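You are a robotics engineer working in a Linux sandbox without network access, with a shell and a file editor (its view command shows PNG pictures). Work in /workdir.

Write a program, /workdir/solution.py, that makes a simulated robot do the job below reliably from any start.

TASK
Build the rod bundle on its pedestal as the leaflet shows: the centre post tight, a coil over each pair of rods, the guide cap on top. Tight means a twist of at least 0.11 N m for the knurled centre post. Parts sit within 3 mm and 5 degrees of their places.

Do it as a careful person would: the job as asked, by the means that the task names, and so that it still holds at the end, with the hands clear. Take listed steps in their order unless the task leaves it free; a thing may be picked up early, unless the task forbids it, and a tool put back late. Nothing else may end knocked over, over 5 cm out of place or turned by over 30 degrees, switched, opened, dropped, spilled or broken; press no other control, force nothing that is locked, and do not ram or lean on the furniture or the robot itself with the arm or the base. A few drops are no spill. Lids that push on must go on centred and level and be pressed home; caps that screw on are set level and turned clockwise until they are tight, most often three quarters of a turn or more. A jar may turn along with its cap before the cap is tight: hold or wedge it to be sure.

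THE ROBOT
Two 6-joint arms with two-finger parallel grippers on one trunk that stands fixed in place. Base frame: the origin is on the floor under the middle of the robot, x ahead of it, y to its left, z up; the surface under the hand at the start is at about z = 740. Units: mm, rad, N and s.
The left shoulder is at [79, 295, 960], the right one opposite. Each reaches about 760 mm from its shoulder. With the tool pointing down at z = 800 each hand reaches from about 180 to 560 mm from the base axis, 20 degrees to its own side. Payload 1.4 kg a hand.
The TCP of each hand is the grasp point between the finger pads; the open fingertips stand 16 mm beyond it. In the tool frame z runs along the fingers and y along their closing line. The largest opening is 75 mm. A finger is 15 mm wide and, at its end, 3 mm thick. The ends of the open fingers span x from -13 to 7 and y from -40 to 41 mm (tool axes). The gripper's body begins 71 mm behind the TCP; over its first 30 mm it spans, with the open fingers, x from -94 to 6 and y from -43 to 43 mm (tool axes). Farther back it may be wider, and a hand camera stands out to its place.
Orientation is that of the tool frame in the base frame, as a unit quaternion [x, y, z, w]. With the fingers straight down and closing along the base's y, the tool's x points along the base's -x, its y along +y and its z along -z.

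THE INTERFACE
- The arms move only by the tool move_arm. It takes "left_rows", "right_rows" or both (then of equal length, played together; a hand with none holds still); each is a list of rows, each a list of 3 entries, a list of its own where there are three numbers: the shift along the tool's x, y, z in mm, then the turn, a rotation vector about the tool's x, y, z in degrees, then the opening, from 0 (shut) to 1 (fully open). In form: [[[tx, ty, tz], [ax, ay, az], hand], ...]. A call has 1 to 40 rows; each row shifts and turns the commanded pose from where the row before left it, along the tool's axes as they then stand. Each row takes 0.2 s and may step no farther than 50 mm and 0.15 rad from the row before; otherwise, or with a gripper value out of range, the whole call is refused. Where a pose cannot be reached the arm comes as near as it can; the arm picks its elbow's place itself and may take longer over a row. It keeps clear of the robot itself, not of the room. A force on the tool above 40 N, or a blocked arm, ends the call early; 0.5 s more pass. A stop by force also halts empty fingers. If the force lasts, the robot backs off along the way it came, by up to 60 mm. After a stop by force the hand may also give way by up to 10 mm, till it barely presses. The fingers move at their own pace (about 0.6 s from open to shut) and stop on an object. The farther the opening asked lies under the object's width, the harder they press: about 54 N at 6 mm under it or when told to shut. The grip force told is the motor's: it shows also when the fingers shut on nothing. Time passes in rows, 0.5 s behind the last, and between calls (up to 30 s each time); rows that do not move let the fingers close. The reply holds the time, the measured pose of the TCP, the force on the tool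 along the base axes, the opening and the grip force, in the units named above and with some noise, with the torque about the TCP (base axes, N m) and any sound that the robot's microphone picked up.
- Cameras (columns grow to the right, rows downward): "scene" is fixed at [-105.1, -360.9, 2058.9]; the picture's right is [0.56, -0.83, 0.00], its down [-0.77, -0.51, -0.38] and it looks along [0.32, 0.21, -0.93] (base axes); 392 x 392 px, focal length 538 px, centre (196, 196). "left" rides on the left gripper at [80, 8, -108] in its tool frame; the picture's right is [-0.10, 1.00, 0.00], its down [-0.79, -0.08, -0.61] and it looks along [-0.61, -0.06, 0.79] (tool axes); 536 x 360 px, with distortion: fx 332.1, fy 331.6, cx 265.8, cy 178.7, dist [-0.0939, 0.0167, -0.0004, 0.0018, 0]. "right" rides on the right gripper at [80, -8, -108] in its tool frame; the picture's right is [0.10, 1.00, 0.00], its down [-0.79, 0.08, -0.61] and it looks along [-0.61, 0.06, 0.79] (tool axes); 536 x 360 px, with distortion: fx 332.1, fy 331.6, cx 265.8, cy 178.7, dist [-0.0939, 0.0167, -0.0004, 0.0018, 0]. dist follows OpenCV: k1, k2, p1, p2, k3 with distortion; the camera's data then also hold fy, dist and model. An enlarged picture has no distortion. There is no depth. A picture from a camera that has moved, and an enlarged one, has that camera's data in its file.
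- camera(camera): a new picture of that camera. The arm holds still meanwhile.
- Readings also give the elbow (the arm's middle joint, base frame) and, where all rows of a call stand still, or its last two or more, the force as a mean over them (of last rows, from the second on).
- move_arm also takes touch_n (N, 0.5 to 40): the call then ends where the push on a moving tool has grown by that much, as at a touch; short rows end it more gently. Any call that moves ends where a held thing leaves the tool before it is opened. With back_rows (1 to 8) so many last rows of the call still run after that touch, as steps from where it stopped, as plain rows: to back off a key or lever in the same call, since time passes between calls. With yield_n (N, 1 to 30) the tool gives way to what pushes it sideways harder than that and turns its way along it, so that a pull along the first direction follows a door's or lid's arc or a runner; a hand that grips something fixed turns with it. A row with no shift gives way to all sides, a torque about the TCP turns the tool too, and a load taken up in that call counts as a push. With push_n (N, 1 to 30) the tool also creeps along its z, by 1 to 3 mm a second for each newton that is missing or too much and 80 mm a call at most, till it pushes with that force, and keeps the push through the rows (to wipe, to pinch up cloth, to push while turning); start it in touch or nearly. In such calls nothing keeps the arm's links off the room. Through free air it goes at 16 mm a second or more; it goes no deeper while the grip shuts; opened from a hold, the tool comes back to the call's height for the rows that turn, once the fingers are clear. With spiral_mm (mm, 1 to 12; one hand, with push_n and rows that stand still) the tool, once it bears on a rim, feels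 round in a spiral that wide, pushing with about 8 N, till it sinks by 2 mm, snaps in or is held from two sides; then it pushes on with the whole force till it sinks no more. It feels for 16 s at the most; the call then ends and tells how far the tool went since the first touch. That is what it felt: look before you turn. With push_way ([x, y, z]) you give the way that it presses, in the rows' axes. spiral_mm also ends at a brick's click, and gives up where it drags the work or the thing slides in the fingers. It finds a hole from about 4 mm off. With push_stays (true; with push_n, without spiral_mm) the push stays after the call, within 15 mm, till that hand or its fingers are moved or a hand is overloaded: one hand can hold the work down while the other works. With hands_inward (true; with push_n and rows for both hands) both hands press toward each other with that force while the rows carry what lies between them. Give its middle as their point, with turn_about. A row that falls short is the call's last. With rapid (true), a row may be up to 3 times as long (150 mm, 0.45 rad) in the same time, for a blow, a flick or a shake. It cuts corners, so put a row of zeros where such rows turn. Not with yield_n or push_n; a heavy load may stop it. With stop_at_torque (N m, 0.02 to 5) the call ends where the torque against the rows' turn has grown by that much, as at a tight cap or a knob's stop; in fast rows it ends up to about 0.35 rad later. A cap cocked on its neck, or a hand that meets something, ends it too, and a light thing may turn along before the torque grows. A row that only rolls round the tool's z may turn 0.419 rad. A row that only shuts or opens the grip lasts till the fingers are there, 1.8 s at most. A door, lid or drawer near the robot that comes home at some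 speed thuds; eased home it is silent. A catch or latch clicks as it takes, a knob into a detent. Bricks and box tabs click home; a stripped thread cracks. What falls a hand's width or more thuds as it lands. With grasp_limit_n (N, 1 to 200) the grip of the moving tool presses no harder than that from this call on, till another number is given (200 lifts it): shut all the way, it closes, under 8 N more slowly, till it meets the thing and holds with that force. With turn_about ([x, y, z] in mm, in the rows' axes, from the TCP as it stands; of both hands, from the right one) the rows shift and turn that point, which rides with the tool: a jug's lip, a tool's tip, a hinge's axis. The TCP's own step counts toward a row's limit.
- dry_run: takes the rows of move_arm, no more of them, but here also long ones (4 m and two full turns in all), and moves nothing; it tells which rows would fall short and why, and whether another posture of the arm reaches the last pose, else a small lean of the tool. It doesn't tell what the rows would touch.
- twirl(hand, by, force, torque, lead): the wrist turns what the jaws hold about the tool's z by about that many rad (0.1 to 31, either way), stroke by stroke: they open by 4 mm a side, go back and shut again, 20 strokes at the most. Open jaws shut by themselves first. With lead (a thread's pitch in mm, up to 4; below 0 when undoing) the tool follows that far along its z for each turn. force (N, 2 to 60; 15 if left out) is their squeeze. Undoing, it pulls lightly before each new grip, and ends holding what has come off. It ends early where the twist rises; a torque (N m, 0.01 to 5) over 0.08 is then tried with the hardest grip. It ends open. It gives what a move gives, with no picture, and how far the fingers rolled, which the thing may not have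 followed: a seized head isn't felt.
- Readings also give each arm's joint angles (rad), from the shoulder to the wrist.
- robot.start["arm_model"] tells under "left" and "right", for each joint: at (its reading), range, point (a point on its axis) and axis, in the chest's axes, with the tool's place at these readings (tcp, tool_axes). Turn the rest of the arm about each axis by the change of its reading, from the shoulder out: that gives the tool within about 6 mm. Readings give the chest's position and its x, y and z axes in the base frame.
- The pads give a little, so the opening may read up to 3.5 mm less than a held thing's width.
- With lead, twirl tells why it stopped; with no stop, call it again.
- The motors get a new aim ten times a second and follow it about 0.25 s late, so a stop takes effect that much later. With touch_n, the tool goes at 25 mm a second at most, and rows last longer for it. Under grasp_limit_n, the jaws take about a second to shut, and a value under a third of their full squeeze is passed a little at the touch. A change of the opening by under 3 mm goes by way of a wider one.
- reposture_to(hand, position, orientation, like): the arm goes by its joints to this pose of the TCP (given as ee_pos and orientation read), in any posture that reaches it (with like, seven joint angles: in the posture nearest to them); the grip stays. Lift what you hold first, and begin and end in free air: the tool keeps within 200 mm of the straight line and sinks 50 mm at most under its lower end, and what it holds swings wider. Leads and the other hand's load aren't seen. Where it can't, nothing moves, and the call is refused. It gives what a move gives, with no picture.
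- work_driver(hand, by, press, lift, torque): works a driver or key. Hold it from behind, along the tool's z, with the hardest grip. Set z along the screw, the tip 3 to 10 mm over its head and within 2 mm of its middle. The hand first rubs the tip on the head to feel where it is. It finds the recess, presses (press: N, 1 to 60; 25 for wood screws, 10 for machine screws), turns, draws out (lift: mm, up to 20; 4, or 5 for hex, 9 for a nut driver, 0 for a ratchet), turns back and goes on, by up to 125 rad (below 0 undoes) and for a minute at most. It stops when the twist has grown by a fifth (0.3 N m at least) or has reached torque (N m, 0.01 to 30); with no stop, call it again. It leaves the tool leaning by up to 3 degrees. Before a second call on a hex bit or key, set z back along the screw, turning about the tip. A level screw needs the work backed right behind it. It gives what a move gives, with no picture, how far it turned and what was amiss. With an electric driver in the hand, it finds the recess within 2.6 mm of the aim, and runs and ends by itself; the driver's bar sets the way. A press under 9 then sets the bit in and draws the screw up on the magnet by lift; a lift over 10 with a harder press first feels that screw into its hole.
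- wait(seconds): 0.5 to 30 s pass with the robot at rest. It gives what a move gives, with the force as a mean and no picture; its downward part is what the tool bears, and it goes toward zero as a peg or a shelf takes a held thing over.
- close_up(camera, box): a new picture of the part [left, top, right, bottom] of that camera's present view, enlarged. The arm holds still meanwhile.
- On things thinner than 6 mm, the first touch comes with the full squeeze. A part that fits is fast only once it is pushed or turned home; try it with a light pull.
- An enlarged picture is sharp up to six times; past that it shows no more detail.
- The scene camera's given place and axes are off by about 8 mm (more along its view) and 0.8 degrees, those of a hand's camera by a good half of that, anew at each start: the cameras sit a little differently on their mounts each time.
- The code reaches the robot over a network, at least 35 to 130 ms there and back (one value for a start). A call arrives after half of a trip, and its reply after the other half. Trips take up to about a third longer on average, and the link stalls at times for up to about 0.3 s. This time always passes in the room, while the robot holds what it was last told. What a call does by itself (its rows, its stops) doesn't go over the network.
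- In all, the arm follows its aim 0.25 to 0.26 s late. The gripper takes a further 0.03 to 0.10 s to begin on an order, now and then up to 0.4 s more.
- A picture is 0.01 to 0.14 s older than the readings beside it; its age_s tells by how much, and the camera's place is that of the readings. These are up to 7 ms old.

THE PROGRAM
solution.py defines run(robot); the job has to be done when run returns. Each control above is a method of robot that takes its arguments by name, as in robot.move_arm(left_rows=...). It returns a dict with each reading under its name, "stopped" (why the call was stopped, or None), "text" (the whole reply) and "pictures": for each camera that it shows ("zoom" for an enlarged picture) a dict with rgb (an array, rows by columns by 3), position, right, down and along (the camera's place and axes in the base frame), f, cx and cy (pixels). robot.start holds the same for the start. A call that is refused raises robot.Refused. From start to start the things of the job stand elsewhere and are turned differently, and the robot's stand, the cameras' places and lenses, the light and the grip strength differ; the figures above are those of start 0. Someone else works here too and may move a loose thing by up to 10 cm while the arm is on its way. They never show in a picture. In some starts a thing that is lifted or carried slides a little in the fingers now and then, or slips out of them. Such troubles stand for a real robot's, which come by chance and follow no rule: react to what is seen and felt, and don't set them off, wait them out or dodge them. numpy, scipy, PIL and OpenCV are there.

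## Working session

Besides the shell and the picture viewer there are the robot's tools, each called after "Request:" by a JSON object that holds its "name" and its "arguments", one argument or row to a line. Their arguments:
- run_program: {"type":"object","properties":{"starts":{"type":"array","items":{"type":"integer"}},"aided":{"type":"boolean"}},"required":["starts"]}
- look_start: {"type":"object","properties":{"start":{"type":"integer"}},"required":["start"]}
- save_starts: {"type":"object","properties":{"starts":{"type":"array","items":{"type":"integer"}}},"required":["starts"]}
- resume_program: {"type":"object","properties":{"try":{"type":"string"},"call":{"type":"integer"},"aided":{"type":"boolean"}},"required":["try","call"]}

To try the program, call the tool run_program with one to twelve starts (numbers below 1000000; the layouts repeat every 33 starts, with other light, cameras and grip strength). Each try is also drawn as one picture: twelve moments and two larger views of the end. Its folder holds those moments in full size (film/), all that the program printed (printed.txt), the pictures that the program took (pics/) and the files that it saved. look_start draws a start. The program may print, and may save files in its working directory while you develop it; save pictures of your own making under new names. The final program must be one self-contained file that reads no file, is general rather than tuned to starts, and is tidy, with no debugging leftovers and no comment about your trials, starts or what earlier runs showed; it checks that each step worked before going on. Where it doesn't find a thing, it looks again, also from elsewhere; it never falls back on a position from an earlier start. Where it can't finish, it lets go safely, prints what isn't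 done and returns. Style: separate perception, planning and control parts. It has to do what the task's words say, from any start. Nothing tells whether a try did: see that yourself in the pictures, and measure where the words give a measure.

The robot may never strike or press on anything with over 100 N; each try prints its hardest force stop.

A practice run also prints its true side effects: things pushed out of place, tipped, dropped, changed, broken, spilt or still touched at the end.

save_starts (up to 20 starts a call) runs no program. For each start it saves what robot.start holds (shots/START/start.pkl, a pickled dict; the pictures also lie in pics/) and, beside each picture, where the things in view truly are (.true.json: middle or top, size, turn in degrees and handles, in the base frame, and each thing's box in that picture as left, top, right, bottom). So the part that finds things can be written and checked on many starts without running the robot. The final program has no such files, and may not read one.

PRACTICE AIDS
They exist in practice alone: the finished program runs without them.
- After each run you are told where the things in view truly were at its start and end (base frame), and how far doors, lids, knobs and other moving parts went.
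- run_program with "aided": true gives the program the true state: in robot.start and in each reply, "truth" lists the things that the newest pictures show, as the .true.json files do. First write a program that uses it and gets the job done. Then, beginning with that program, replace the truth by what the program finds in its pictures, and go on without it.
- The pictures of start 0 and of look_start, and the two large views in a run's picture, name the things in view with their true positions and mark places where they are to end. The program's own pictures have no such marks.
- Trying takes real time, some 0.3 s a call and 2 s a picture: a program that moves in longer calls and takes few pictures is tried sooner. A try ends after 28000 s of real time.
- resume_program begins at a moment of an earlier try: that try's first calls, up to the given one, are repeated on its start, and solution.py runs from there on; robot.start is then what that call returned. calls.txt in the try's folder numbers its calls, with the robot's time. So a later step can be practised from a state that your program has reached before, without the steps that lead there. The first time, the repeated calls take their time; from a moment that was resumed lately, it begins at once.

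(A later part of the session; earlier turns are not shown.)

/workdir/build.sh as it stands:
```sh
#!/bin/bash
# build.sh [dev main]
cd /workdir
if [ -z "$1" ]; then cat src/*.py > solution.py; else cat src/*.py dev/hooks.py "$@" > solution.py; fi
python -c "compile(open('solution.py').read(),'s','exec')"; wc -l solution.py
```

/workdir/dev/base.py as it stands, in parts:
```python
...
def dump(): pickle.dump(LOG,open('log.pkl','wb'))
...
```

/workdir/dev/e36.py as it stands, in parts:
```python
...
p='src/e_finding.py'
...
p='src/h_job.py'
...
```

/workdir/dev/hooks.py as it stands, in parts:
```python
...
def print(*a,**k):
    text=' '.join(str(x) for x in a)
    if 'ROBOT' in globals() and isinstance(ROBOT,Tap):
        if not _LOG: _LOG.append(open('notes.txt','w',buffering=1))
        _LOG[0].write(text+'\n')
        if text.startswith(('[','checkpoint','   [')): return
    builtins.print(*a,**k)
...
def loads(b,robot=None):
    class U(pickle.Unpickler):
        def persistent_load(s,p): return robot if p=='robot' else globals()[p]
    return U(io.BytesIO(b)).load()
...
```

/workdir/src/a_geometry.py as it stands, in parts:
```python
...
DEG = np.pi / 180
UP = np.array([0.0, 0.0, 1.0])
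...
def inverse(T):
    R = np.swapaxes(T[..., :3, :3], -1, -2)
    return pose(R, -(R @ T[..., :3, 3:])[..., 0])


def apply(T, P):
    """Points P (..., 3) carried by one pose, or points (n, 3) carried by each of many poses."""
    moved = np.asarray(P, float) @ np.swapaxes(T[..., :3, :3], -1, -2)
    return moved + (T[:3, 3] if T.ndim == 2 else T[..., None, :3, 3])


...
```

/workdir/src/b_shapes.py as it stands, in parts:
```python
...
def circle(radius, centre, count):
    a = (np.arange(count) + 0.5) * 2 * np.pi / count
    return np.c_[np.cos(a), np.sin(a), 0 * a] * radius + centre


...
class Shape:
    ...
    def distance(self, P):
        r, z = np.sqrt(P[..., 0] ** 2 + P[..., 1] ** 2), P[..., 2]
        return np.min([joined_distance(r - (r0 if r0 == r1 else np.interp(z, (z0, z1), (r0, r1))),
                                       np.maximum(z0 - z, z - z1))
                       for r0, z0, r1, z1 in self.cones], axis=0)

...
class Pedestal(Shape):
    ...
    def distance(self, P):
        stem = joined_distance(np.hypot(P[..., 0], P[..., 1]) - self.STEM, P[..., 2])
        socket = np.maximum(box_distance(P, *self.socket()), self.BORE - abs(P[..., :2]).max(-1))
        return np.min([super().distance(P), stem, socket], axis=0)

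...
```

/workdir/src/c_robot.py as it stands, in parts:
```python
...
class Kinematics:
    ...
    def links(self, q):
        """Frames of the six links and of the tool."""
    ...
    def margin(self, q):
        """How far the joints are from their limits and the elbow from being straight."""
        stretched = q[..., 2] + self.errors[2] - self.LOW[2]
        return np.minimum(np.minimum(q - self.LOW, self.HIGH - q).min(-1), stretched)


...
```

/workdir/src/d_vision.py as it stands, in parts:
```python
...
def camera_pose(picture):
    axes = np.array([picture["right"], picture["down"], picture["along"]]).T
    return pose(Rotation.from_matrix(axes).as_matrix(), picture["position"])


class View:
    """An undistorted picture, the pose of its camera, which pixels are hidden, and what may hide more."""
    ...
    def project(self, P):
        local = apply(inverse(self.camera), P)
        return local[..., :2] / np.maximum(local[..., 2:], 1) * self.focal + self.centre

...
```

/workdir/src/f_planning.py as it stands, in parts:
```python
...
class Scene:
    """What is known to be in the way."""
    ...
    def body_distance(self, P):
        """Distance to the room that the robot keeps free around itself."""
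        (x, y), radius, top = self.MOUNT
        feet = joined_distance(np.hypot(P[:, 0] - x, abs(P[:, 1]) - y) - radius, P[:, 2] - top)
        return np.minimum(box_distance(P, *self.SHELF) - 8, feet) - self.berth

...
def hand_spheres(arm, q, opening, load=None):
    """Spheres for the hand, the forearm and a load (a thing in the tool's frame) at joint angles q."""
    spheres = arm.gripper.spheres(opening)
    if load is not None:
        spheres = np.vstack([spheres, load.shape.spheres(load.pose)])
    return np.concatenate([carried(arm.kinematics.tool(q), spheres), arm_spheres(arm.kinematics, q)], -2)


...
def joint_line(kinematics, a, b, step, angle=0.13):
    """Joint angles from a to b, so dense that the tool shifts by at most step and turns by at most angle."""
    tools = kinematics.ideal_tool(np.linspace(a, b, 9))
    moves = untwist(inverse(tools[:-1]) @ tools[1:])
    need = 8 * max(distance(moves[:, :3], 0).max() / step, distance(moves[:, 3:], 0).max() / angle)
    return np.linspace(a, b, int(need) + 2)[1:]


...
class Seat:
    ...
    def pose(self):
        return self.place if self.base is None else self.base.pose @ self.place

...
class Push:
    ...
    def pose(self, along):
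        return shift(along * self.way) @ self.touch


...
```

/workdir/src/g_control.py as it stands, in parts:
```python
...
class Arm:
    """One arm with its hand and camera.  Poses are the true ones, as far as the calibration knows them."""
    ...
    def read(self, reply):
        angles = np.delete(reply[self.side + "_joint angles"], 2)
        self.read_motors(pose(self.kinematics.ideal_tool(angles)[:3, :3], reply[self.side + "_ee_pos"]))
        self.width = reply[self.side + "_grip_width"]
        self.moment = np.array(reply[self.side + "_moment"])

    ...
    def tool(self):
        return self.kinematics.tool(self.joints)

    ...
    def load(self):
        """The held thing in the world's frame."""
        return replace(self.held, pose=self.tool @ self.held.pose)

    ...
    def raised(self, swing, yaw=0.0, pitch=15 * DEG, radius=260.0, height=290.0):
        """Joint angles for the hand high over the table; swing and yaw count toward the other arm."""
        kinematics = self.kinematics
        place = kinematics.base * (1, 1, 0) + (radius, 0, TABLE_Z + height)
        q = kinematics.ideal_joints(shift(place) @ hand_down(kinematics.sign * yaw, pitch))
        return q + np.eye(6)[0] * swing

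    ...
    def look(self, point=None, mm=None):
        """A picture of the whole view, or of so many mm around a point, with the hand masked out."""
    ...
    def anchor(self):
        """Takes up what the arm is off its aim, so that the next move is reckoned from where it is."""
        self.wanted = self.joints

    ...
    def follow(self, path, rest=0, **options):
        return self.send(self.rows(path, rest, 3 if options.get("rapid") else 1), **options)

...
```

```bash
cd /workdir && python - <<'EOF'
import cv2,numpy as np
a=cv2.imread('runs/048_start147/pics/525_scene.png'); print(a.shape)
b=cv2.imread('runs/048_start147/pics/527_left.png'); c=cv2.imread('runs/048_start147/pics/526_right.png')
A=cv2.resize(a,None,fx=2,fy=2,interpolation=cv2.INTER_CUBIC)
W=np.zeros((784,784+536,3),'uint8'); W[:,:784]=A; W[:360,784:]=b; W[360:720,784:]=c
cv2.imwrite('v/a.png',W)
print(cv2.imread('runs/041_start103/film/11_1140s.png').shape, cv2.imread('runs/041_start103/film.png').shape)
EOF
```

```text
(392, 392, 3)
(400, 640, 3) (1000, 1280, 3)
```

View /workdir/v/a.png

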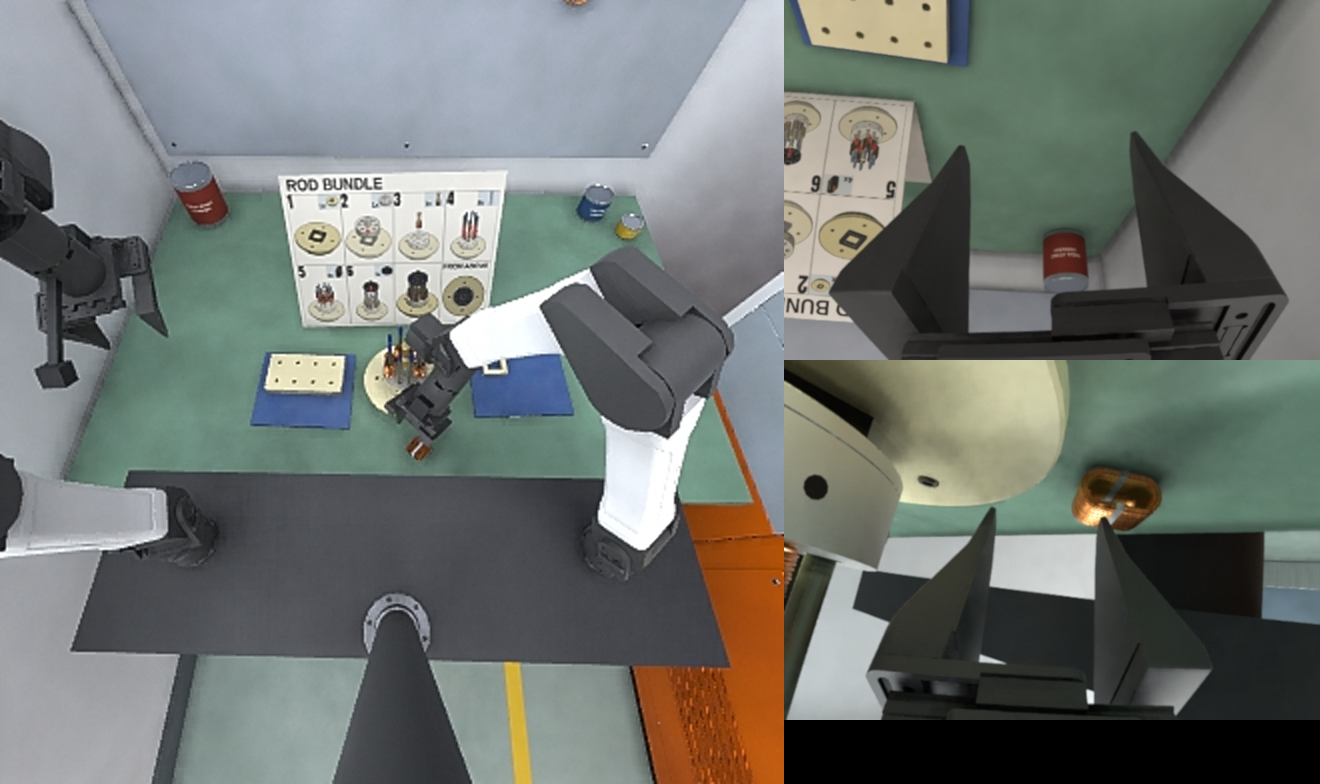

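```bash
cd /workdir && cat dev/m2.py dev/m8.py dev/hooks.py | head -150; cat runs/041_start103/printed.txt | grep -v " see: \| tip: \|arrived" | cut -c1-200 | grep -n -i "setback\|grasp\|push" | tail -20
```

```text
def run(robot):
    t0=time.time(); robot,job=begin(robot)
    try:
        job.persist(job.prepare); checkpoint(job)
        for t in job.scene.things:
            if t.shape is not ROD: note('stock',t)
        rest(job)
    except Exception: traceback.print_exc(file=sys.stdout)
    finish(robot,t0)
def run(robot):
    t0=time.time(); robot,job=begin(robot,'/workdir/runs/043_start125/job_77.pkl')
    try:
        rest(job,(COLLAR,POST)) if False else (job.seats.__setitem__(POST,plan_seats(job.scene,job.arms,POST)),job.persist(job.screw_on,job.seats[POST][0]))
    except Exception: traceback.print_exc(file=sys.stdout)
    finish(robot,t0)

# ---------------- development only
import pickle, time, traceback, sys, io, zlib, base64
np.set_printoptions(precision=2,suppress=True,linewidth=200)
class Tap:
    def __init__(s,robot): s.robot=robot; s.Refused=robot.Refused; s.start=robot.start; s.n=0; s.log=[]; s.truth={}; s.t=0; s.see(robot.start)
    def see(s,r):
        s.t=r.get('t',s.t)
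        if 'truth' in r: s.last_truth=r['truth']
    def __getattr__(s,name):
        if name.startswith('_') or name in('last_truth',): raise AttributeError(name)
        def call(**kw):
            s.n+=1; t=time.time(); r=getattr(s.robot,name)(**kw); s.see(r); SPENT[name]=SPENT.get(name,0)+round(time.time()-t,2)
            r['real']=time.time()-t; s.log.append((name,kw,r))
            if r.get('stopped') or 'short' in r.get('text','') or (name!='close_up' and set(kw)-{'left_rows','right_rows'} and VERBOSE): print(f'   [{s.n}] {name}',{k:v for k,v in kw.items() if 'rows' not in k},'STOP:',r.get('stopped'),'|',' / '.join(l for l in r['text'].split('\n') if not l.startswith(('left_','right_','chest','t:')))[:400])
            return r
        return call
import builtins
_LOG=[]
def print(*a,**k):
    text=' '.join(str(x) for x in a)
    if 'ROBOT' in globals() and isinstance(ROBOT,Tap):
        if not _LOG: _LOG.append(open('notes.txt','w',buffering=1))
        _LOG[0].write(text+'\n')
        if text.startswith(('[','checkpoint','   [')): return
    builtins.print(*a,**k)
VERBOSE=False; SPENT={}
NOTES=[]
class _P(pickle.Pickler):
    def persistent_id(s,o):
        if isinstance(o,Tap): return 'robot'
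        for n in('PEDESTAL','RACK','LEAFLET','COLLAR','POST','ROD','COIL','CAP'):
            if o is globals()[n]: return n
        if isinstance(o,type) and globals().get(o.__name__) is o and o.__module__==Job.__module__: return o.__name__
    def reducer_override(s,o):
        if not isinstance(o,type) and type(o).__module__==Job.__module__ and hasattr(o,'__dict__') and not callable(o):
            d=o.__dict__
            if isinstance(o,View): d=dict(d,image=s.__dict__.setdefault('half',{}).setdefault(id(d['image']),d['image'].astype(np.float16)))
            return (object.__new__,(type(o),),d)
        return NotImplemented
def dumps(o):
    f=io.BytesIO(); _P(f).dump(o); return f.getvalue()
def loads(b,robot=None):
    class U(pickle.Unpickler):
        def persistent_load(s,p): return robot if p=='robot' else globals()[p]
    return U(io.BytesIO(b)).load()
def _fix(s,d):
    s.__dict__.update(d); s.image=s.image.astype(np.float32)
View.__setstate__=_fix
View.__copy__=lambda s:(lambda o:(o.__dict__.update(s.__dict__),o)[1])(object.__new__(View))
def save(name,o): open(name,'wb').write(dumps(o))
_MEM=[None]
_read=Arm.read
def _reading(s,r): _read(s,r); s.force=np.array(r[s.side+'_wrist_force'])
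Arm.read=_reading
def remember(x=None):
    if x is not None: _MEM[0]=x
    return _MEM[0]
def note(tag,*a):
    if tag=='before': return
    out=[]
    for x in a:
        if isinstance(x,View): NOTES.append((tag,ROBOT.n,x,next((y for y in a if isinstance(y,Thing)),None),[y for y in a if isinstance(y,tuple)]))
        elif isinstance(x,tuple): pass
        elif isinstance(x,Thing): out.append(f'{x.shape.name} {x.middle.round(1)} tilt {x.tilt/DEG:.1f} sc {x.score:.2f}/{x.found}')
        elif isinstance(x,Grasp):
            z=x.frame[:3,2]; out.append(f'{x.arm.side} cost {x.cost:.1f} w {x.width:.0f}/{x.opening:.0f} pitch {np.arctan2(np.hypot(z[0],z[1]),-z[2])/DEG*(1 if x.frame[2,0]<=0 else -1):.0f} h {apply(x.frame,PAD)[2]:.0f}')
        elif isinstance(x,np.ndarray) and x.shape==(6,): out.append(str(np.r_[x[:3],x[3:]/DEG].round(1)))
        elif isinstance(x,np.ndarray): out.append(str(x.round(1)))
        elif isinstance(x,float): out.append(f'{x:.2f}')
        else: out.append(str(x))
    print(f'[{ROBOT.n} {ROBOT.t:.0f}s] {tag}:',' '.join(out))
def finish(robot,t0):
    save('notes.pkl',NOTES); pickle.dump((robot.start,[(n,k,{a:b for a,b in r.items() if a!='pictures'}) for n,k,r in robot.log]),open('log.pkl','wb'))
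    print('real',round(time.time()-t0),'sim',robot.t,'calls',robot.n,{k:round(v) for k,v in SPENT.items()})
def begin(robot,resume=None):
    global ROBOT
    ROBOT=robot=Tap(robot)
    if resume:
        robot.n,job=loads(open(resume,'rb').read(),robot)
        return robot,job
    return robot,Job(robot)
def checkpoint(job): save(f'job_{ROBOT.n}.pkl',(ROBOT.n,job)); print('checkpoint',ROBOT.n)
def rest(job,shapes=None):
    for shape in shapes or (COLLAR,POST,ROD,COIL,CAP):
        if shape not in job.seats: job.seats[shape]=plan_seats(job.scene,job.arms,shape)
        for seat in job.seats[shape]:
            if seat.part is None:
                job.persist(job.screw_on if shape is POST else job.fit,seat); checkpoint(job)
        if shape is ROD and COIL not in job.seats:
            gone=job.persist(job.roll_call); print('ROLL',len(gone))
            for seat in gone: job.persist(job.fit,seat)
    job.persist(job.look_over)
    job.persist(job.leave)
    print('BUILT')
def inject(drops):
    """drops: {(shape name, number of the carry): share of the way}"""
    travel,take,count,todo=Arm.travel,Job.take,{},[]
    def taking(job,grasp,part):
        take(job,grasp,part); k=count[part.shape.name]=count.get(part.shape.name,0)+1
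        todo[:]=[drops[part.shape.name,k]] if (part.shape.name,k) in drops else []
    def dropping(arm,scene,goal,opening=None):
        if todo and arm.held is not None:
            f=todo.pop()
            T=arm.kinematics.tool(arm.joints+(goal-arm.joints)*f); top=max(T[2,3],arm.tool[2,3],arm.kinematics.tool(goal)[2,3]+(25 if 0.4<f<1 else 0))
            if f>0: travel(arm,scene,arm.kinematics.joints(rise(top-T[2,3])@T))
            arm.set_opening(arm.width+8); arm.set_opening(0); note('DROPPED',f,arm.load)
            raise Stopped('dropped on purpose')
        travel(arm,scene,goal,opening)
    Arm.travel,Job.take=dropping,taking
110:[275 528s] grasp: left cost 5.1 w 7/31 pitch 20 h 88 rod [382.1 172.2 810.3] tilt 0.0 sc 0.00/0
125:[294 561s] grasp: left cost 5.1 w 7/31 pitch 20 h 88 rod [426.1 172.  810.3] tilt 0.0 sc 0.00/0
136:[312 589s] grasp: left cost 6.2 w 7/31 pitch -10 h 100 rod [382.3 210.2 810.3] tilt 0.0 sc 0.00/0
147:[329 620s] grasp: left cost 6.3 w 7/31 pitch 20 h 100 rod [426.3 210.  810.3] tilt 0.0 sc 0.00/0
167:[353 664s] grasp: right cost 6.9 w 39/63 pitch 10 h 7 coil [294.6 124.1 764.9] tilt 0.2 sc 1.00/58
178:[374 706s] grasp: left cost 10.2 w 20/44 pitch 30 h 7 coil [445.  270.9 761.6] tilt 14.2 sc 0.97/59
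188:[397 754s] push: right 2.08 [ 0.  1. -0.] 3.01 [-0.2  0.4 -0.9] [-0.4  0.8  0.5]
189:[405 771s] pushed: [-0.6 -0.3 -0.3] [-3.3 -0.4 -0.5]
193:[411 793s] grasp: right cost 14.8 w 39/63 pitch -10 h 7 coil [ 218.1 -135.3  757.2] tilt 0.7 sc 0.95/60
196:Setback: the fingers missed the coil
198:[426 841s] grasp: left cost 15.5 w 39/63 pitch -10 h 7 coil [ 214.5 -132.9  757.1] tilt 0.5 sc 1.00/60
205:[442 877s] grasp: right cost 7.1 w 39/63 pitch 10 h 7 coil [250. 150. 757.] tilt 0.0 sc 0.00/0
216:[463 917s] push: left -13.04 [ 0.3 -1.   0. ] 60.00 [-0.5 -0.1 -0.8] [-0.2 -1.   0.3]
217:[470 944s] pushed: [ 0.9  0.4 -0.5] [-1.4  2.8  1.4]
218:Setback: the coil can't be taken as it lies
221:[478 972s] grasp: right cost 16.3 w 20/44 pitch -10 h 7 coil [195.3  78.3 759.1] tilt 0.2 sc 1.00/39
228:[495 1016s] grasp: right cost 9.0 w 20/44 pitch 10 h 7 coil [ 490. -200.  757.] tilt 0.0 sc 0.00/0
238:[514 1056s] grasp: right cost 2.8 w 24/48 pitch 10 h 16 cap [ 516.1 -416.7  757.8] tilt 0.5 sc 0.95/213
269:[546 1117s] push: right 2.41 [ 0.  1. -0.] 1.30 [ 0.   0.5 -0.9] [-1.  0. -0.]
270:[554 1128s] pushed: [1.1 0.6 0.6] [-1.8 -0.3  1.7]
```

```bash
cd /workdir && cat > dev/q53.py <<'EOF'
exec(open('/workdir/dev/lib.py').read())
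R='runs/041_start103'
n,job=loads(open(R+'/job_409.pkl','rb').read())
start,log=pickle.load(open(R+'/log.pkl','rb'))
a=job.arms[1]
print(job.pedestal.pose[:3,3])
for i in range(411,424):
    nm,k,r=log[i]
    if nm!='move_arm': continue
    q=np.delete(r['right_joint angles'],2); T=a.kinematics.tool(q)
    S=hand_spheres(a,q,r['right_grip_width'])
    out=[]
    for t in job.scene.things:
        if t.fitted:
            d=t.distance(S[:,:3])-S[:,3]; j=np.argmin(d)
            out.append((d[j],t.shape.name,apply(inverse(T),S[j,:3]).round(0),S[j,3],apply(inverse(T),t.top).round(0)))
    print(i+1,'tcp',T[:3,3].round(0))
    for o in sorted(out,key=lambda o:o[0])[:3]: print('    ',round(o[0],1),*o[1:])
    print('   body',(job.scene.body_distance(S[:,:3])-S[:,3]).min().round(1))
EOF
python dev/q53.py
```

```text
[373.92 -61.35 772.  ]
412 tcp [ 218. -136.  816.]
     23.2 rod [-82.  36. -88.] 14.0 [-118.   45. -112.]
     34.3 rod [-82.  36. -88.] 14.0 [-123.   63. -113.]
     36.3 collar [-88.  43. -36.] 5.5 [-160.   49.  -50.]Traceback (most recent call last):
  File "/workdir/dev/q53.py", line 19, in <module>
    print('   body',(job.scene.body_distance(S[:,:3])-S[:,3]).min().round(1))
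                     ~~~~~~~~~~~~~~~~~~~~~~~^^^^^^^^^
  File "/workdir/src/f_planning.py", line 107, in body_distance
    return np.minimum(box_distance(P, *self.SHELF) - 8, feet) - self.berth
                                                                ^^^^^^^^^^
AttributeError: 'Scene' object has no attribute 'berth'
```

```bash
cd /workdir && sed -i 's/^a=job.arms\[1\]/a=job.arms[1]; job.scene.berth=0/' dev/q53.py && python dev/q53.py
```

```text
[373.92 -61.35 772.  ]
412 tcp [ 218. -136.  816.]
     23.2 rod [-82.  36. -88.] 14.0 [-118.   45. -112.]
     34.3 rod [-82.  36. -88.] 14.0 [-123.   63. -113.]
     36.3 collar [-88.  43. -36.] 5.5 [-160.   49.  -50.]
   body 30.0
414 tcp [ 218. -136.  811.]
     22.0 rod [-82.  36. -88.] 14.0 [-115.   46. -118.]
     31.7 collar [-88.  43. -36.] 5.5 [-158.   50.  -56.]
     33.4 rod [-82.  36. -88.] 14.0 [-120.   64. -119.]
   body 30.5
415 tcp [ 220. -134.  792.]
     20.1 rod [-82.  36. -88.] 14.0 [-111.   45. -135.]
     21.2 collar [-88.  43. -36.] 5.5 [-153.   49.  -74.]
     31.3 rod [-82.  36. -88.] 14.0 [-115.   63. -136.]
   body 25.7
416 tcp [ 231. -125.  779.]
     9.3 collar [-88.  43. -36.] 5.5 [-143.   43.  -75.]
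     11.5 rod [-82.  36. -88.] 14.0 [-104.   41. -139.]
     21.8 rod [-82.  36. -88.] 14.0 [-109.   59. -139.]
   body 8.2
417 tcp [ 231. -123.  777.]
     9.1 collar [-88.  37. -36.] 5.5 [-143.   39.  -76.]
     11.3 rod [-82.  36. -88.] 14.0 [-105.   39. -140.]
     20.6 rod [-82.  36. -88.] 14.0 [-109.   57. -140.]
   body 5.8
418 tcp [ 231. -123.  776.]
     9.1 collar [-88.  37. -43.] 5.5 [-143.   39.  -78.]
     11.5 rod [-82.  36. -88.] 14.0 [-105.   39. -142.]
     20.5 pedestal [-69.  37. -29.] 5.5 [-151.   37.  -12.]
   body 5.2
419 tcp [ 229. -127.  773.]
     10.9 collar [-88.  44. -43.] 5.5 [-144.   42.  -84.]
     13.2 rod [-82.  36. -88.] 14.0 [-105.   41. -147.]
     16.0 pedestal [-69.  37. -29.] 5.5 [-153.   41.  -18.]
   body 3.4
420 tcp [ 228. -128.  773.]
     12.1 collar [-88.  44. -43.] 5.5 [-145.   43.  -84.]
     14.4 rod [-82.  36. -88.] 14.0 [-105.   41. -147.]
     16.1 pedestal [-69.  37. -29.] 5.5 [-154.   42.  -19.]
   body 4.2
421 tcp [ 227. -128.  773.]
     14.8 rod [-82.  36. -88.] 14.0 [-106.   41. -148.]
     16.7 pedestal [-69.   9. -29.] 5.5 [-155.   42.  -20.]
     18.2 collar [-88.  15. -50.] 5.5 [-145.   43.  -85.]
   body 3.8
422 tcp [ 228. -128.  773.]
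     12.0 collar [-88.  44. -43.] 5.5 [-145.   43.  -84.]
     14.3 rod [-82.  36. -88.] 14.0 [-105.   41. -147.]
     16.0 pedestal [-69.  37. -29.] 5.5 [-154.   42.  -19.]
   body 4.1
423 tcp [ 283. -419. 1048.]
     325.7 rod [  2.  43. -36.] 5.5 [ 75. 357.  43.]
     328.2 rod [  2.  43. -36.] 5.5 [ 58. 363.  43.]
     339.5 rod [  2.  43. -36.] 5.5 [101. 366.  38.]
   body 146.0
424 tcp [ 283. -419. 1049.]
     325.6 rod [  2.  43. -36.] 5.5 [ 74. 357.  43.]
     328.2 rod [  2.  43. -36.] 5.5 [ 57. 363.  43.]
     339.5 rod [  2.  43. -36.] 5.5 [100. 366.  38.]
   body 146.0
```

```bash
cd /workdir && cat > dev/p_wrist.py <<'EOF'
def run(robot):
    arms=[Arm(robot,'left'),Arm(robot,'right')]
    L,R=arms; sc=Scene(); out=[]
    def both(): return [a.motors.copy() for a in arms]
    def shoot(a,point,mm):
        v=a.look(point,mm); out.append((v.image.astype('uint8'),v.camera,v.focal,v.centre,both()))
    def scene_shot(point,half):
        v=View(robot.start['pictures']['scene'],None); p=v.project(np.array([point]))[0]
        box=[int(max(p[0]-half,0)),int(max(p[1]-half,0)),int(min(p[0]+half,392)),int(min(p[1]+half,392))]
        v=View(robot.close_up(camera='scene',box=box)['pictures']['zoom'],None); out.append((v.image.astype('uint8'),v.camera,v.focal,v.centre,both()))
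    def go(a,q): a.anchor(); a.follow(joint_line(a.kinematics,a.joints,q,40),rest=3)
    go(R,R.raised(-0.3))
    for swing,yaw in ((0.0,0),(0.7,90*DEG),(0.7,0)):
        go(L,L.raised(swing,yaw,0,300,200))
        w=L.kinematics.links(L.joints)[4][:3,3]
        scene_shot(w-UP*40,60)
        best=None
        for sw in np.arange(-0.3,1.6,0.1):
            for rad in (200,260,320,380):
                for h in (230,290,350):
                    for pitch in (30,45,60):
                        for yw in range(-90,91,15):
                            q=R.raised(sw,yw*DEG,pitch*DEG,rad,h)
                            if R.kinematics.margin(q)<0.1: continue
                            C=R.kinematics.tool(q)@R.mount; p=apply(inverse(C),w-UP*30)
                            if p[2]<300: continue
                            c=abs(p[0]/p[2])+abs(p[1]/p[2]+0.2)+abs(p[2]-380)/600+abs(C[2,3]-w[2])/300
                            if best is None or c<best[0]: best=(c,q)
        print(best)
        go(R,best[1]); shoot(R,w-UP*30,330)
        go(R,R.raised(-0.3))
    pickle.dump(out,open('wrist.pkl','wb'))
EOF
./build.sh dev/p_wrist.py; sed -n 1,60p src/d_vision.py
```

```text
3061 solution.py


# =====================================================================================
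# Perception: pictures and the fitting of shapes to them
# =====================================================================================
def camera_pose(picture):
    axes = np.array([picture["right"], picture["down"], picture["along"]]).T
    return pose(Rotation.from_matrix(axes).as_matrix(), picture["position"])


class View:
    """An undistorted picture, the pose of its camera, which pixels are hidden, and what may hide more."""

    blockers = ()
    exact = False  # whether the camera's pose was put right by things in the picture

    def __init__(self, picture, camera):
        self.image = cv2.GaussianBlur(picture["rgb"].astype(np.float32), (0, 0), 0.8)
        self.focal, self.centre = picture["f"], np.array([picture["cx"], picture["cy"]]) - 0.5
        self.camera = camera
        self.hidden = np.zeros(self.image.shape[:2], np.uint8)

    @property
    def eye(self):
        return self.camera[:3, 3]

    def project(self, P):
        local = apply(inverse(self.camera), P)
        return local[..., :2] / np.maximum(local[..., 2:], 1) * self.focal + self.centre

    def rays(self, pixels):
        flat = (np.asarray(pixels, float) - self.centre) / self.focal
        return unit(np.concatenate([flat, np.ones(flat.shape[:-1] + (1,))], -1)) @ self.camera[:3, :3].T

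    def at_height(self, pixels, z):
        rays = self.rays(pixels)
        return self.eye + rays * (z - self.eye[2]) / np.minimum(rays[..., 2:], -1e-3)

    def scale(self, point):
        """Pixels per mm at a point."""
        return self.focal / max(apply(inverse(self.camera), point)[2], 1)

    def silhouette(self, pieces):
        mask = np.zeros_like(self.hidden)
        for piece in pieces:
            outline = cv2.convexHull(np.int32(np.clip(self.project(piece), -2e4, 2e4) * 16))
            cv2.fillConvexPoly(mask, outline, 1, shift=4)
        return mask

    def without(self, pieces, border=2):
        """The same view, with what these convex pieces cover counted as hidden."""
        other = copy(self)
        other.hidden = self.hidden | cv2.dilate(self.silhouette(pieces), np.ones((2 * border + 1,) * 2, np.uint8))
        return other

    def among(self, things):
        """The same view, with these things hiding whatever lies behind or within them."""
        other = copy(self)
        other.blockers = things
        return other
```

Request:
{"name": "run_program", "arguments": {
  "starts": [0],
  "aided": true
}}

```text
start 0: the program crashed; ended at 5 s after 2 calls; force stops 0; side effects: none; picture: runs/049_start0/film.png
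truly, at the start (base frame, mm): rod collar middle [233.0, -294.0, 772.0], turned -3.0 degrees; blue-tipped rod middle [386.0, 212.0, 810.0], turned -90.0 degrees; blue-tipped rod middle [386.0, 174.0, 810.0], turned -90.0 degrees; blue-tipped rod middle [386.0, 136.0, 810.0], turned -90.0 degrees; blue-tipped rod middle [386.0, 98.0, 810.0], turned -90.0 degrees; blue-tipped rod middle [430.0, 212.0, 810.0], turned -90.0 degrees; blue-tipped rod middle [430.0, 174.0, 810.0], turned -90.0 degrees; blue-tipped rod middle [430.0, 136.0, 810.0], turned -90.0 degrees; blue-tipped rod middle [430.0, 98.0, 810.0], turned -90.0 degrees; tied copper coil middle [251.0, 206.0, 757.0], turned -172.0 degrees; tied copper coil middle [271.0, -23.0, 757.0], turned 6.0 degrees; tied copper coil middle [391.0, 296.0, 757.0], turned -88.0 degrees; tied copper coil middle [331.0, 234.0, 765.0], turned 180.0 degrees; guide cap middle [424.0, -371.0, 765.0], turned 78.0 degrees; knurled centre post middle [421.0, -153.0, 765.0], turned -65.0 degrees; setting pedestal middle [380.0, -60.0, 761.0], turned -90.0 degrees
truly, at the end (base frame, mm): rod collar middle [233.0, -294.0, 772.0], turned -3.0 degrees; blue-tipped rod middle [386.0, 212.0, 810.0], turned -90.0 degrees; blue-tipped rod middle [386.0, 174.0, 810.0], turned -90.0 degrees; blue-tipped rod middle [386.0, 136.0, 810.0], turned -90.0 degrees; blue-tipped rod middle [386.0, 98.0, 810.0], turned -90.0 degrees; blue-tipped rod middle [430.0, 212.0, 810.0], turned -90.0 degrees; blue-tipped rod middle [430.0, 174.0, 810.0], turned -90.0 degrees; blue-tipped rod middle [430.0, 136.0, 810.0], turned -90.0 degrees; blue-tipped rod middle [430.0, 98.0, 810.0], turned -90.0 degrees; tied copper coil middle [251.0, 206.0,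 757.0], turned -172.0 degrees; tied copper coil middle [271.0, -23.0, 757.0], turned 6.0 degrees; tied copper coil middle [391.0, 296.0, 757.0], turned -88.0 degrees; tied copper coil middle [331.0, 234.0, 765.0], turned 180.0 degrees; guide cap middle [424.0, -371.0, 765.0], turned 78.0 degrees; knurled centre post middle [421.0, -153.0, 765.0], turned -65.0 degrees; rod board middle [380.0, 155.0, 753.0], turned -90.0 degrees
Traceback (most recent call last):
  File "solution.py", line 3045, in run
    scene_shot(w-UP*40,60)
    ~~~~~~~~~~^^^^^^^^^^^^
  File "solution.py", line 3037, in scene_shot
    v=View(robot.start['pictures']['scene'],None); p=v.project(np.array([point]))[0]
                                                     ~~~~~~~~~^^^^^^^^^^^^^^^^^^^
  File "solution.py", line 699, in project
    local = apply(inverse(self.camera), P)
                  ~~~~~~~^^^^^^^^^^^^^
  File "solution.py", line 46, in inverse
    R = np.swapaxes(T[..., :3, :3], -1, -2)
                    ~^^^^^^^^^^^^^
TypeError: 'NoneType' object is not subscriptable
```

```bash
cd /workdir && python - <<'EOF'
s=open('dev/p_wrist.py').read()
s=s.replace("View(robot.start['pictures']['scene'],None)","View(robot.start['pictures']['scene'],camera_pose(robot.start['pictures']['scene']))")
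s=s.replace("v=View(robot.close_up(camera='scene',box=box)['pictures']['zoom'],None);","pic=robot.close_up(camera='scene',box=box)['pictures']['zoom']; v=View(pic,camera_pose(pic));")
open('dev/p_wrist.py','w').write(s)
EOF
./build.sh dev/p_wrist.py
```

```text
3061 solution.py
```

Request:
{"name": "run_program", "arguments": {
  "starts": [0],
  "aided": true
}}

```text
start 0: the program ran to its end; ended at 48 s after 16 calls; force stops 0; side effects: none; picture: runs/050_start0/film.png
truly, at the start (base frame, mm): rod collar middle [233.0, -294.0, 772.0], turned -3.0 degrees; blue-tipped rod middle [386.0, 212.0, 810.0], turned -90.0 degrees; blue-tipped rod middle [386.0, 174.0, 810.0], turned -90.0 degrees; blue-tipped rod middle [386.0, 136.0, 810.0], turned -90.0 degrees; blue-tipped rod middle [386.0, 98.0, 810.0], turned -90.0 degrees; blue-tipped rod middle [430.0, 212.0, 810.0], turned -90.0 degrees; blue-tipped rod middle [430.0, 174.0, 810.0], turned -90.0 degrees; blue-tipped rod middle [430.0, 136.0, 810.0], turned -90.0 degrees; blue-tipped rod middle [430.0, 98.0, 810.0], turned -90.0 degrees; tied copper coil middle [251.0, 206.0, 757.0], turned -172.0 degrees; tied copper coil middle [271.0, -23.0, 757.0], turned 6.0 degrees; tied copper coil middle [391.0, 296.0, 757.0], turned -88.0 degrees; tied copper coil middle [331.0, 234.0, 765.0], turned 180.0 degrees; guide cap middle [424.0, -371.0, 765.0], turned 78.0 degrees; knurled centre post middle [421.0, -153.0, 765.0], turned -65.0 degrees; setting pedestal middle [380.0, -60.0, 761.0], turned -90.0 degrees
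truly, at the end (base frame, mm): rod collar middle [233.0, -294.0, 772.0], turned -3.0 degrees; blue-tipped rod middle [386.0, 212.0, 810.0], turned -90.0 degrees; blue-tipped rod middle [386.0, 174.0, 810.0], turned -90.0 degrees; blue-tipped rod middle [386.0, 136.0, 810.0], turned -90.0 degrees; blue-tipped rod middle [386.0, 98.0, 810.0], turned -90.0 degrees; blue-tipped rod middle [430.0, 212.0, 810.0], turned -90.0 degrees; blue-tipped rod middle [430.0, 174.0, 810.0], turned -90.0 degrees; blue-tipped rod middle [430.0, 136.0, 810.0], turned -90.0 degrees; blue-tipped rod middle [430.0, 98.0, 810.0], turned -90.0 degrees; tied copper coil middle [251.0, 206.0, 757.0], turned -172.0 degrees; tied copper coil middle [271.0, -23.0, 757.0], turned 6.0 degrees; tied copper coil middle [391.0, 296.0, 757.0], turned -88.0 degrees; tied copper coil middle [331.0, 234.0, 765.0], turned 180.0 degrees; guide cap middle [424.0, -371.0, 765.0], turned 78.0 degrees; knurled centre post middle [421.0, -153.0, 765.0], turned -65.0 degrees; rod board middle [380.0, 155.0, 753.0], turned -90.0 degrees
(np.float64(0.3155460596943013), array([ 0.78, -0.26,  1.93,  0.46,  1.24, -0.2 ]))
(np.float64(0.2107106303140028), array([ 1.57, -0.91,  2.17,  0.93,  2.11,  0.35]))
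(np.float64(0.1971223534461035), array([ 1.47, -0.91,  2.17,  0.93,  2.11,  0.35]))
```

```bash
cd /workdir && cat > dev/q54.py <<'EOF'
exec(open('/workdir/dev/lib.py').read())
out=pickle.load(open('runs/050_start0/wrist.pkl','rb'))
st=pickle.load(open('shots/0/start.pkl','rb'))
class F: start=st
L=Arm(F,'left'); ims=[]
for im,C,f,c,qs in out:
    im=(255*(im/255.)**.5).astype('uint8'); sc=540/im.shape[0]
    im=cv2.resize(im,None,fx=sc,fy=sc,interpolation=cv2.INTER_CUBIC)
    S=hand_spheres(L,qs[0],75.); S=S[S[:,3]>20]
    P=apply(inverse(C),S[:,:3]); px=(P[:,:2]/P[:,2:]*f+c+.5)*sc
    if len(sys.argv)>1:
        for p,r in zip(px,S[:,3]*f/P[:,2]*sc): cv2.circle(im,tuple(int(x) for x in p),int(r),(255,0,0),1)
    ims.append(im)
h=540
W=np.vstack([np.hstack([np.pad(ims[k],((0,0),(0,max(0,560-ims[k].shape[1])),(0,0)))[:,:560],ims[k+1]]) for k in (0,2,4)])
cv2.imwrite('v/a.png',W[:,:,::-1]); print(W.shape)
EOF
python dev/q54.py 1
```

```text
(1620, 1371, 3)
```

View /workdir/v/a.png

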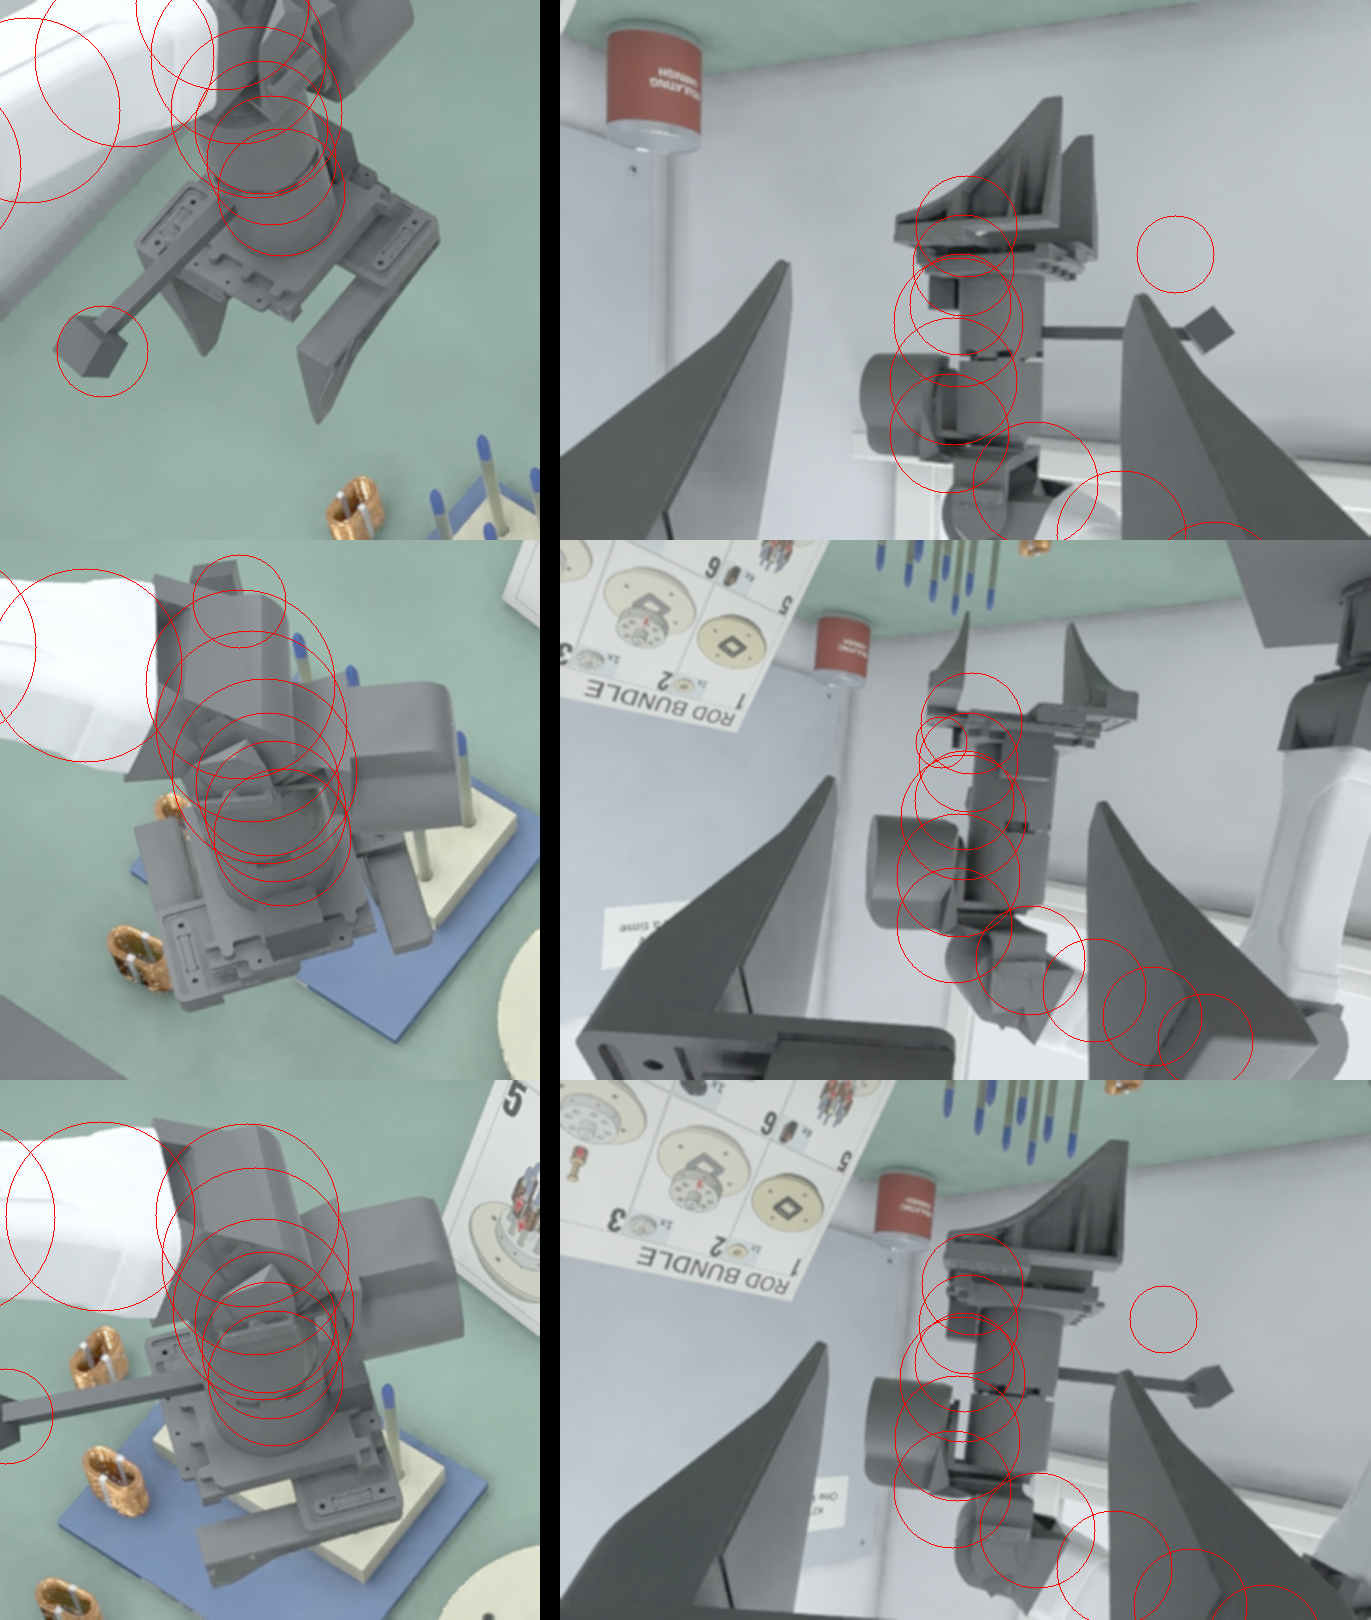

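```bash
cd /workdir && cat runs/04[0-3]*/notes.txt runs/04[0-3]*/printed.txt 2>/dev/null | grep "final: " | sed 's/.*final: //' | python -c "
import sys,re,numpy as np
C=[];K=[]
for l in sys.stdin:
    v=[float(x) for x in re.findall(r'-?\d+\.\d*',l)]
    (C if 'coil' in l else K).append(v)
C=np.array(C);K=np.array(K)
print(len(C),np.sort(np.hypot(C[:,0],C[:,1])).round(1)); print(np.sort(abs(C[:,3])).round(1)); print(np.sort(np.hypot(K[:,0],K[:,1])).round(1))
print(C[np.hypot(C[:,0],C[:,1])>2])
"; grep -n "limits" src/b_shapes.py; cat dev/judge.py
```

```text
100 [0.5 0.5 0.6 0.7 0.7 0.7 0.8 0.9 0.9 0.9 0.9 0.9 0.9 1.  1.  1.1 1.1 1.1
 1.1 1.1 1.1 1.1 1.2 1.2 1.2 1.2 1.3 1.3 1.3 1.3 1.3 1.3 1.3 1.3 1.3 1.3
 1.3 1.4 1.4 1.4 1.4 1.4 1.4 1.5 1.5 1.5 1.5 1.5 1.5 1.5 1.6 1.6 1.6 1.6
 1.6 1.7 1.7 1.7 1.7 1.7 1.7 1.7 1.7 1.7 1.7 1.7 1.7 1.7 1.7 1.7 1.7 1.7
 1.7 1.8 1.8 1.8 1.8 1.8 1.8 1.8 1.8 1.8 1.9 1.9 1.9 1.9 1.9 2.  2.  2.
 2.  2.  2.  2.  2.1 2.1 2.2 2.2 2.3 2.6]
[0.  0.  0.1 0.1 0.1 0.1 0.1 0.1 0.2 0.2 0.2 0.2 0.2 0.3 0.3 0.3 0.4 0.4
 0.4 0.4 0.4 0.5 0.5 0.5 0.5 0.5 0.5 0.5 0.5 0.6 0.6 0.6 0.6 0.6 0.7 0.7
 0.7 0.7 0.8 0.8 0.8 0.8 0.8 0.9 1.  1.  1.  1.  1.  1.1 1.1 1.1 1.1 1.1
 1.2 1.2 1.2 1.2 1.2 1.2 1.3 1.3 1.3 1.3 1.3 1.3 1.3 1.4 1.4 1.5 1.5 1.6
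 1.6 1.6 1.6 1.7 1.7 1.7 1.7 1.8 1.8 1.8 1.8 1.8 1.9 1.9 1.9 2.  2.  2.1
 2.2 2.2 2.3 2.4 2.5 2.5 2.6 2.6 2.7 2.8]
[0.4 0.4 0.4 0.5 0.5 0.6 0.6 0.7 0.7 0.8 0.8 1.  1.1 1.1 1.2 1.2 1.3 1.5
 1.5 1.5 1.5 1.6 1.8 1.9 1.9]
[[-2.    0.4  -0.    0.71]
 [-1.7  -1.2  -0.   -2.61]
 [ 2.    0.5  -0.   -1.  ]
 [-2.    0.1   0.    0.19]
 [-2.   -0.2  -0.   -2.77]
 [ 0.3   2.   -0.   -1.11]
 [-0.6  -2.1  -0.   -1.19]
 [-1.2   2.   -0.    1.28]
 [-2.4  -0.9  -0.   -0.79]
 [-2.   -1.    0.   -2.52]]
128:    limits = None                 # for a loose fit, the shift and the turn past which it is pushed into place
273:    weight, play, limits = 1.0, ((1.8, 1.8, 0.5), (1, 1, 2)), (1.9, 4.5 * DEG)
337:    weight, play, limits = 0.5, ((1.5, 1.5, 0.5), (0.7, 0.7, 5)), (2.35, 2.9 * DEG)
import sys,re,numpy as np
# judge.py "<truly at the end line>"
def judge(line):
    T=[(m[0].strip(),np.array(eval(m[1])),float(m[2])) for m in re.findall(r'([a-z\- ]+) middle (\[[^\]]+\]), turned (-?[\d.]+)',line)]
    g=lambda n:[t for t in T if t[0].endswith(n)]
    c=g('rod collar')[0]; print('collar',c[1],c[2])
    o=np.round(c[1][:2],0)
    for n,z in(('post',858),('cap',907)):
        for t in g(n): print(n,t[1]-np.r_[o,z],(t[2]-c[2]+45)%90-45)
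    for t in g('coil'):
        d=t[1][:2]-o; k=np.round(np.arctan2(d[1],d[0])/np.pi*2)*np.pi/2
        e=d-28.37*np.array([np.cos(k),np.sin(k)]); print('coil',e.round(1),round(float(np.hypot(*e)),1),t[1][2]-823,(t[2]+45)%90-45)
    print('rods',len(g('rod')),[(round(float(np.hypot(*(t[1][:2]-o))),0),t[1][2]) for t in g('tipped rod')])
judge(sys.argv[1] if len(sys.argv)>1 else sys.stdin.read())
```

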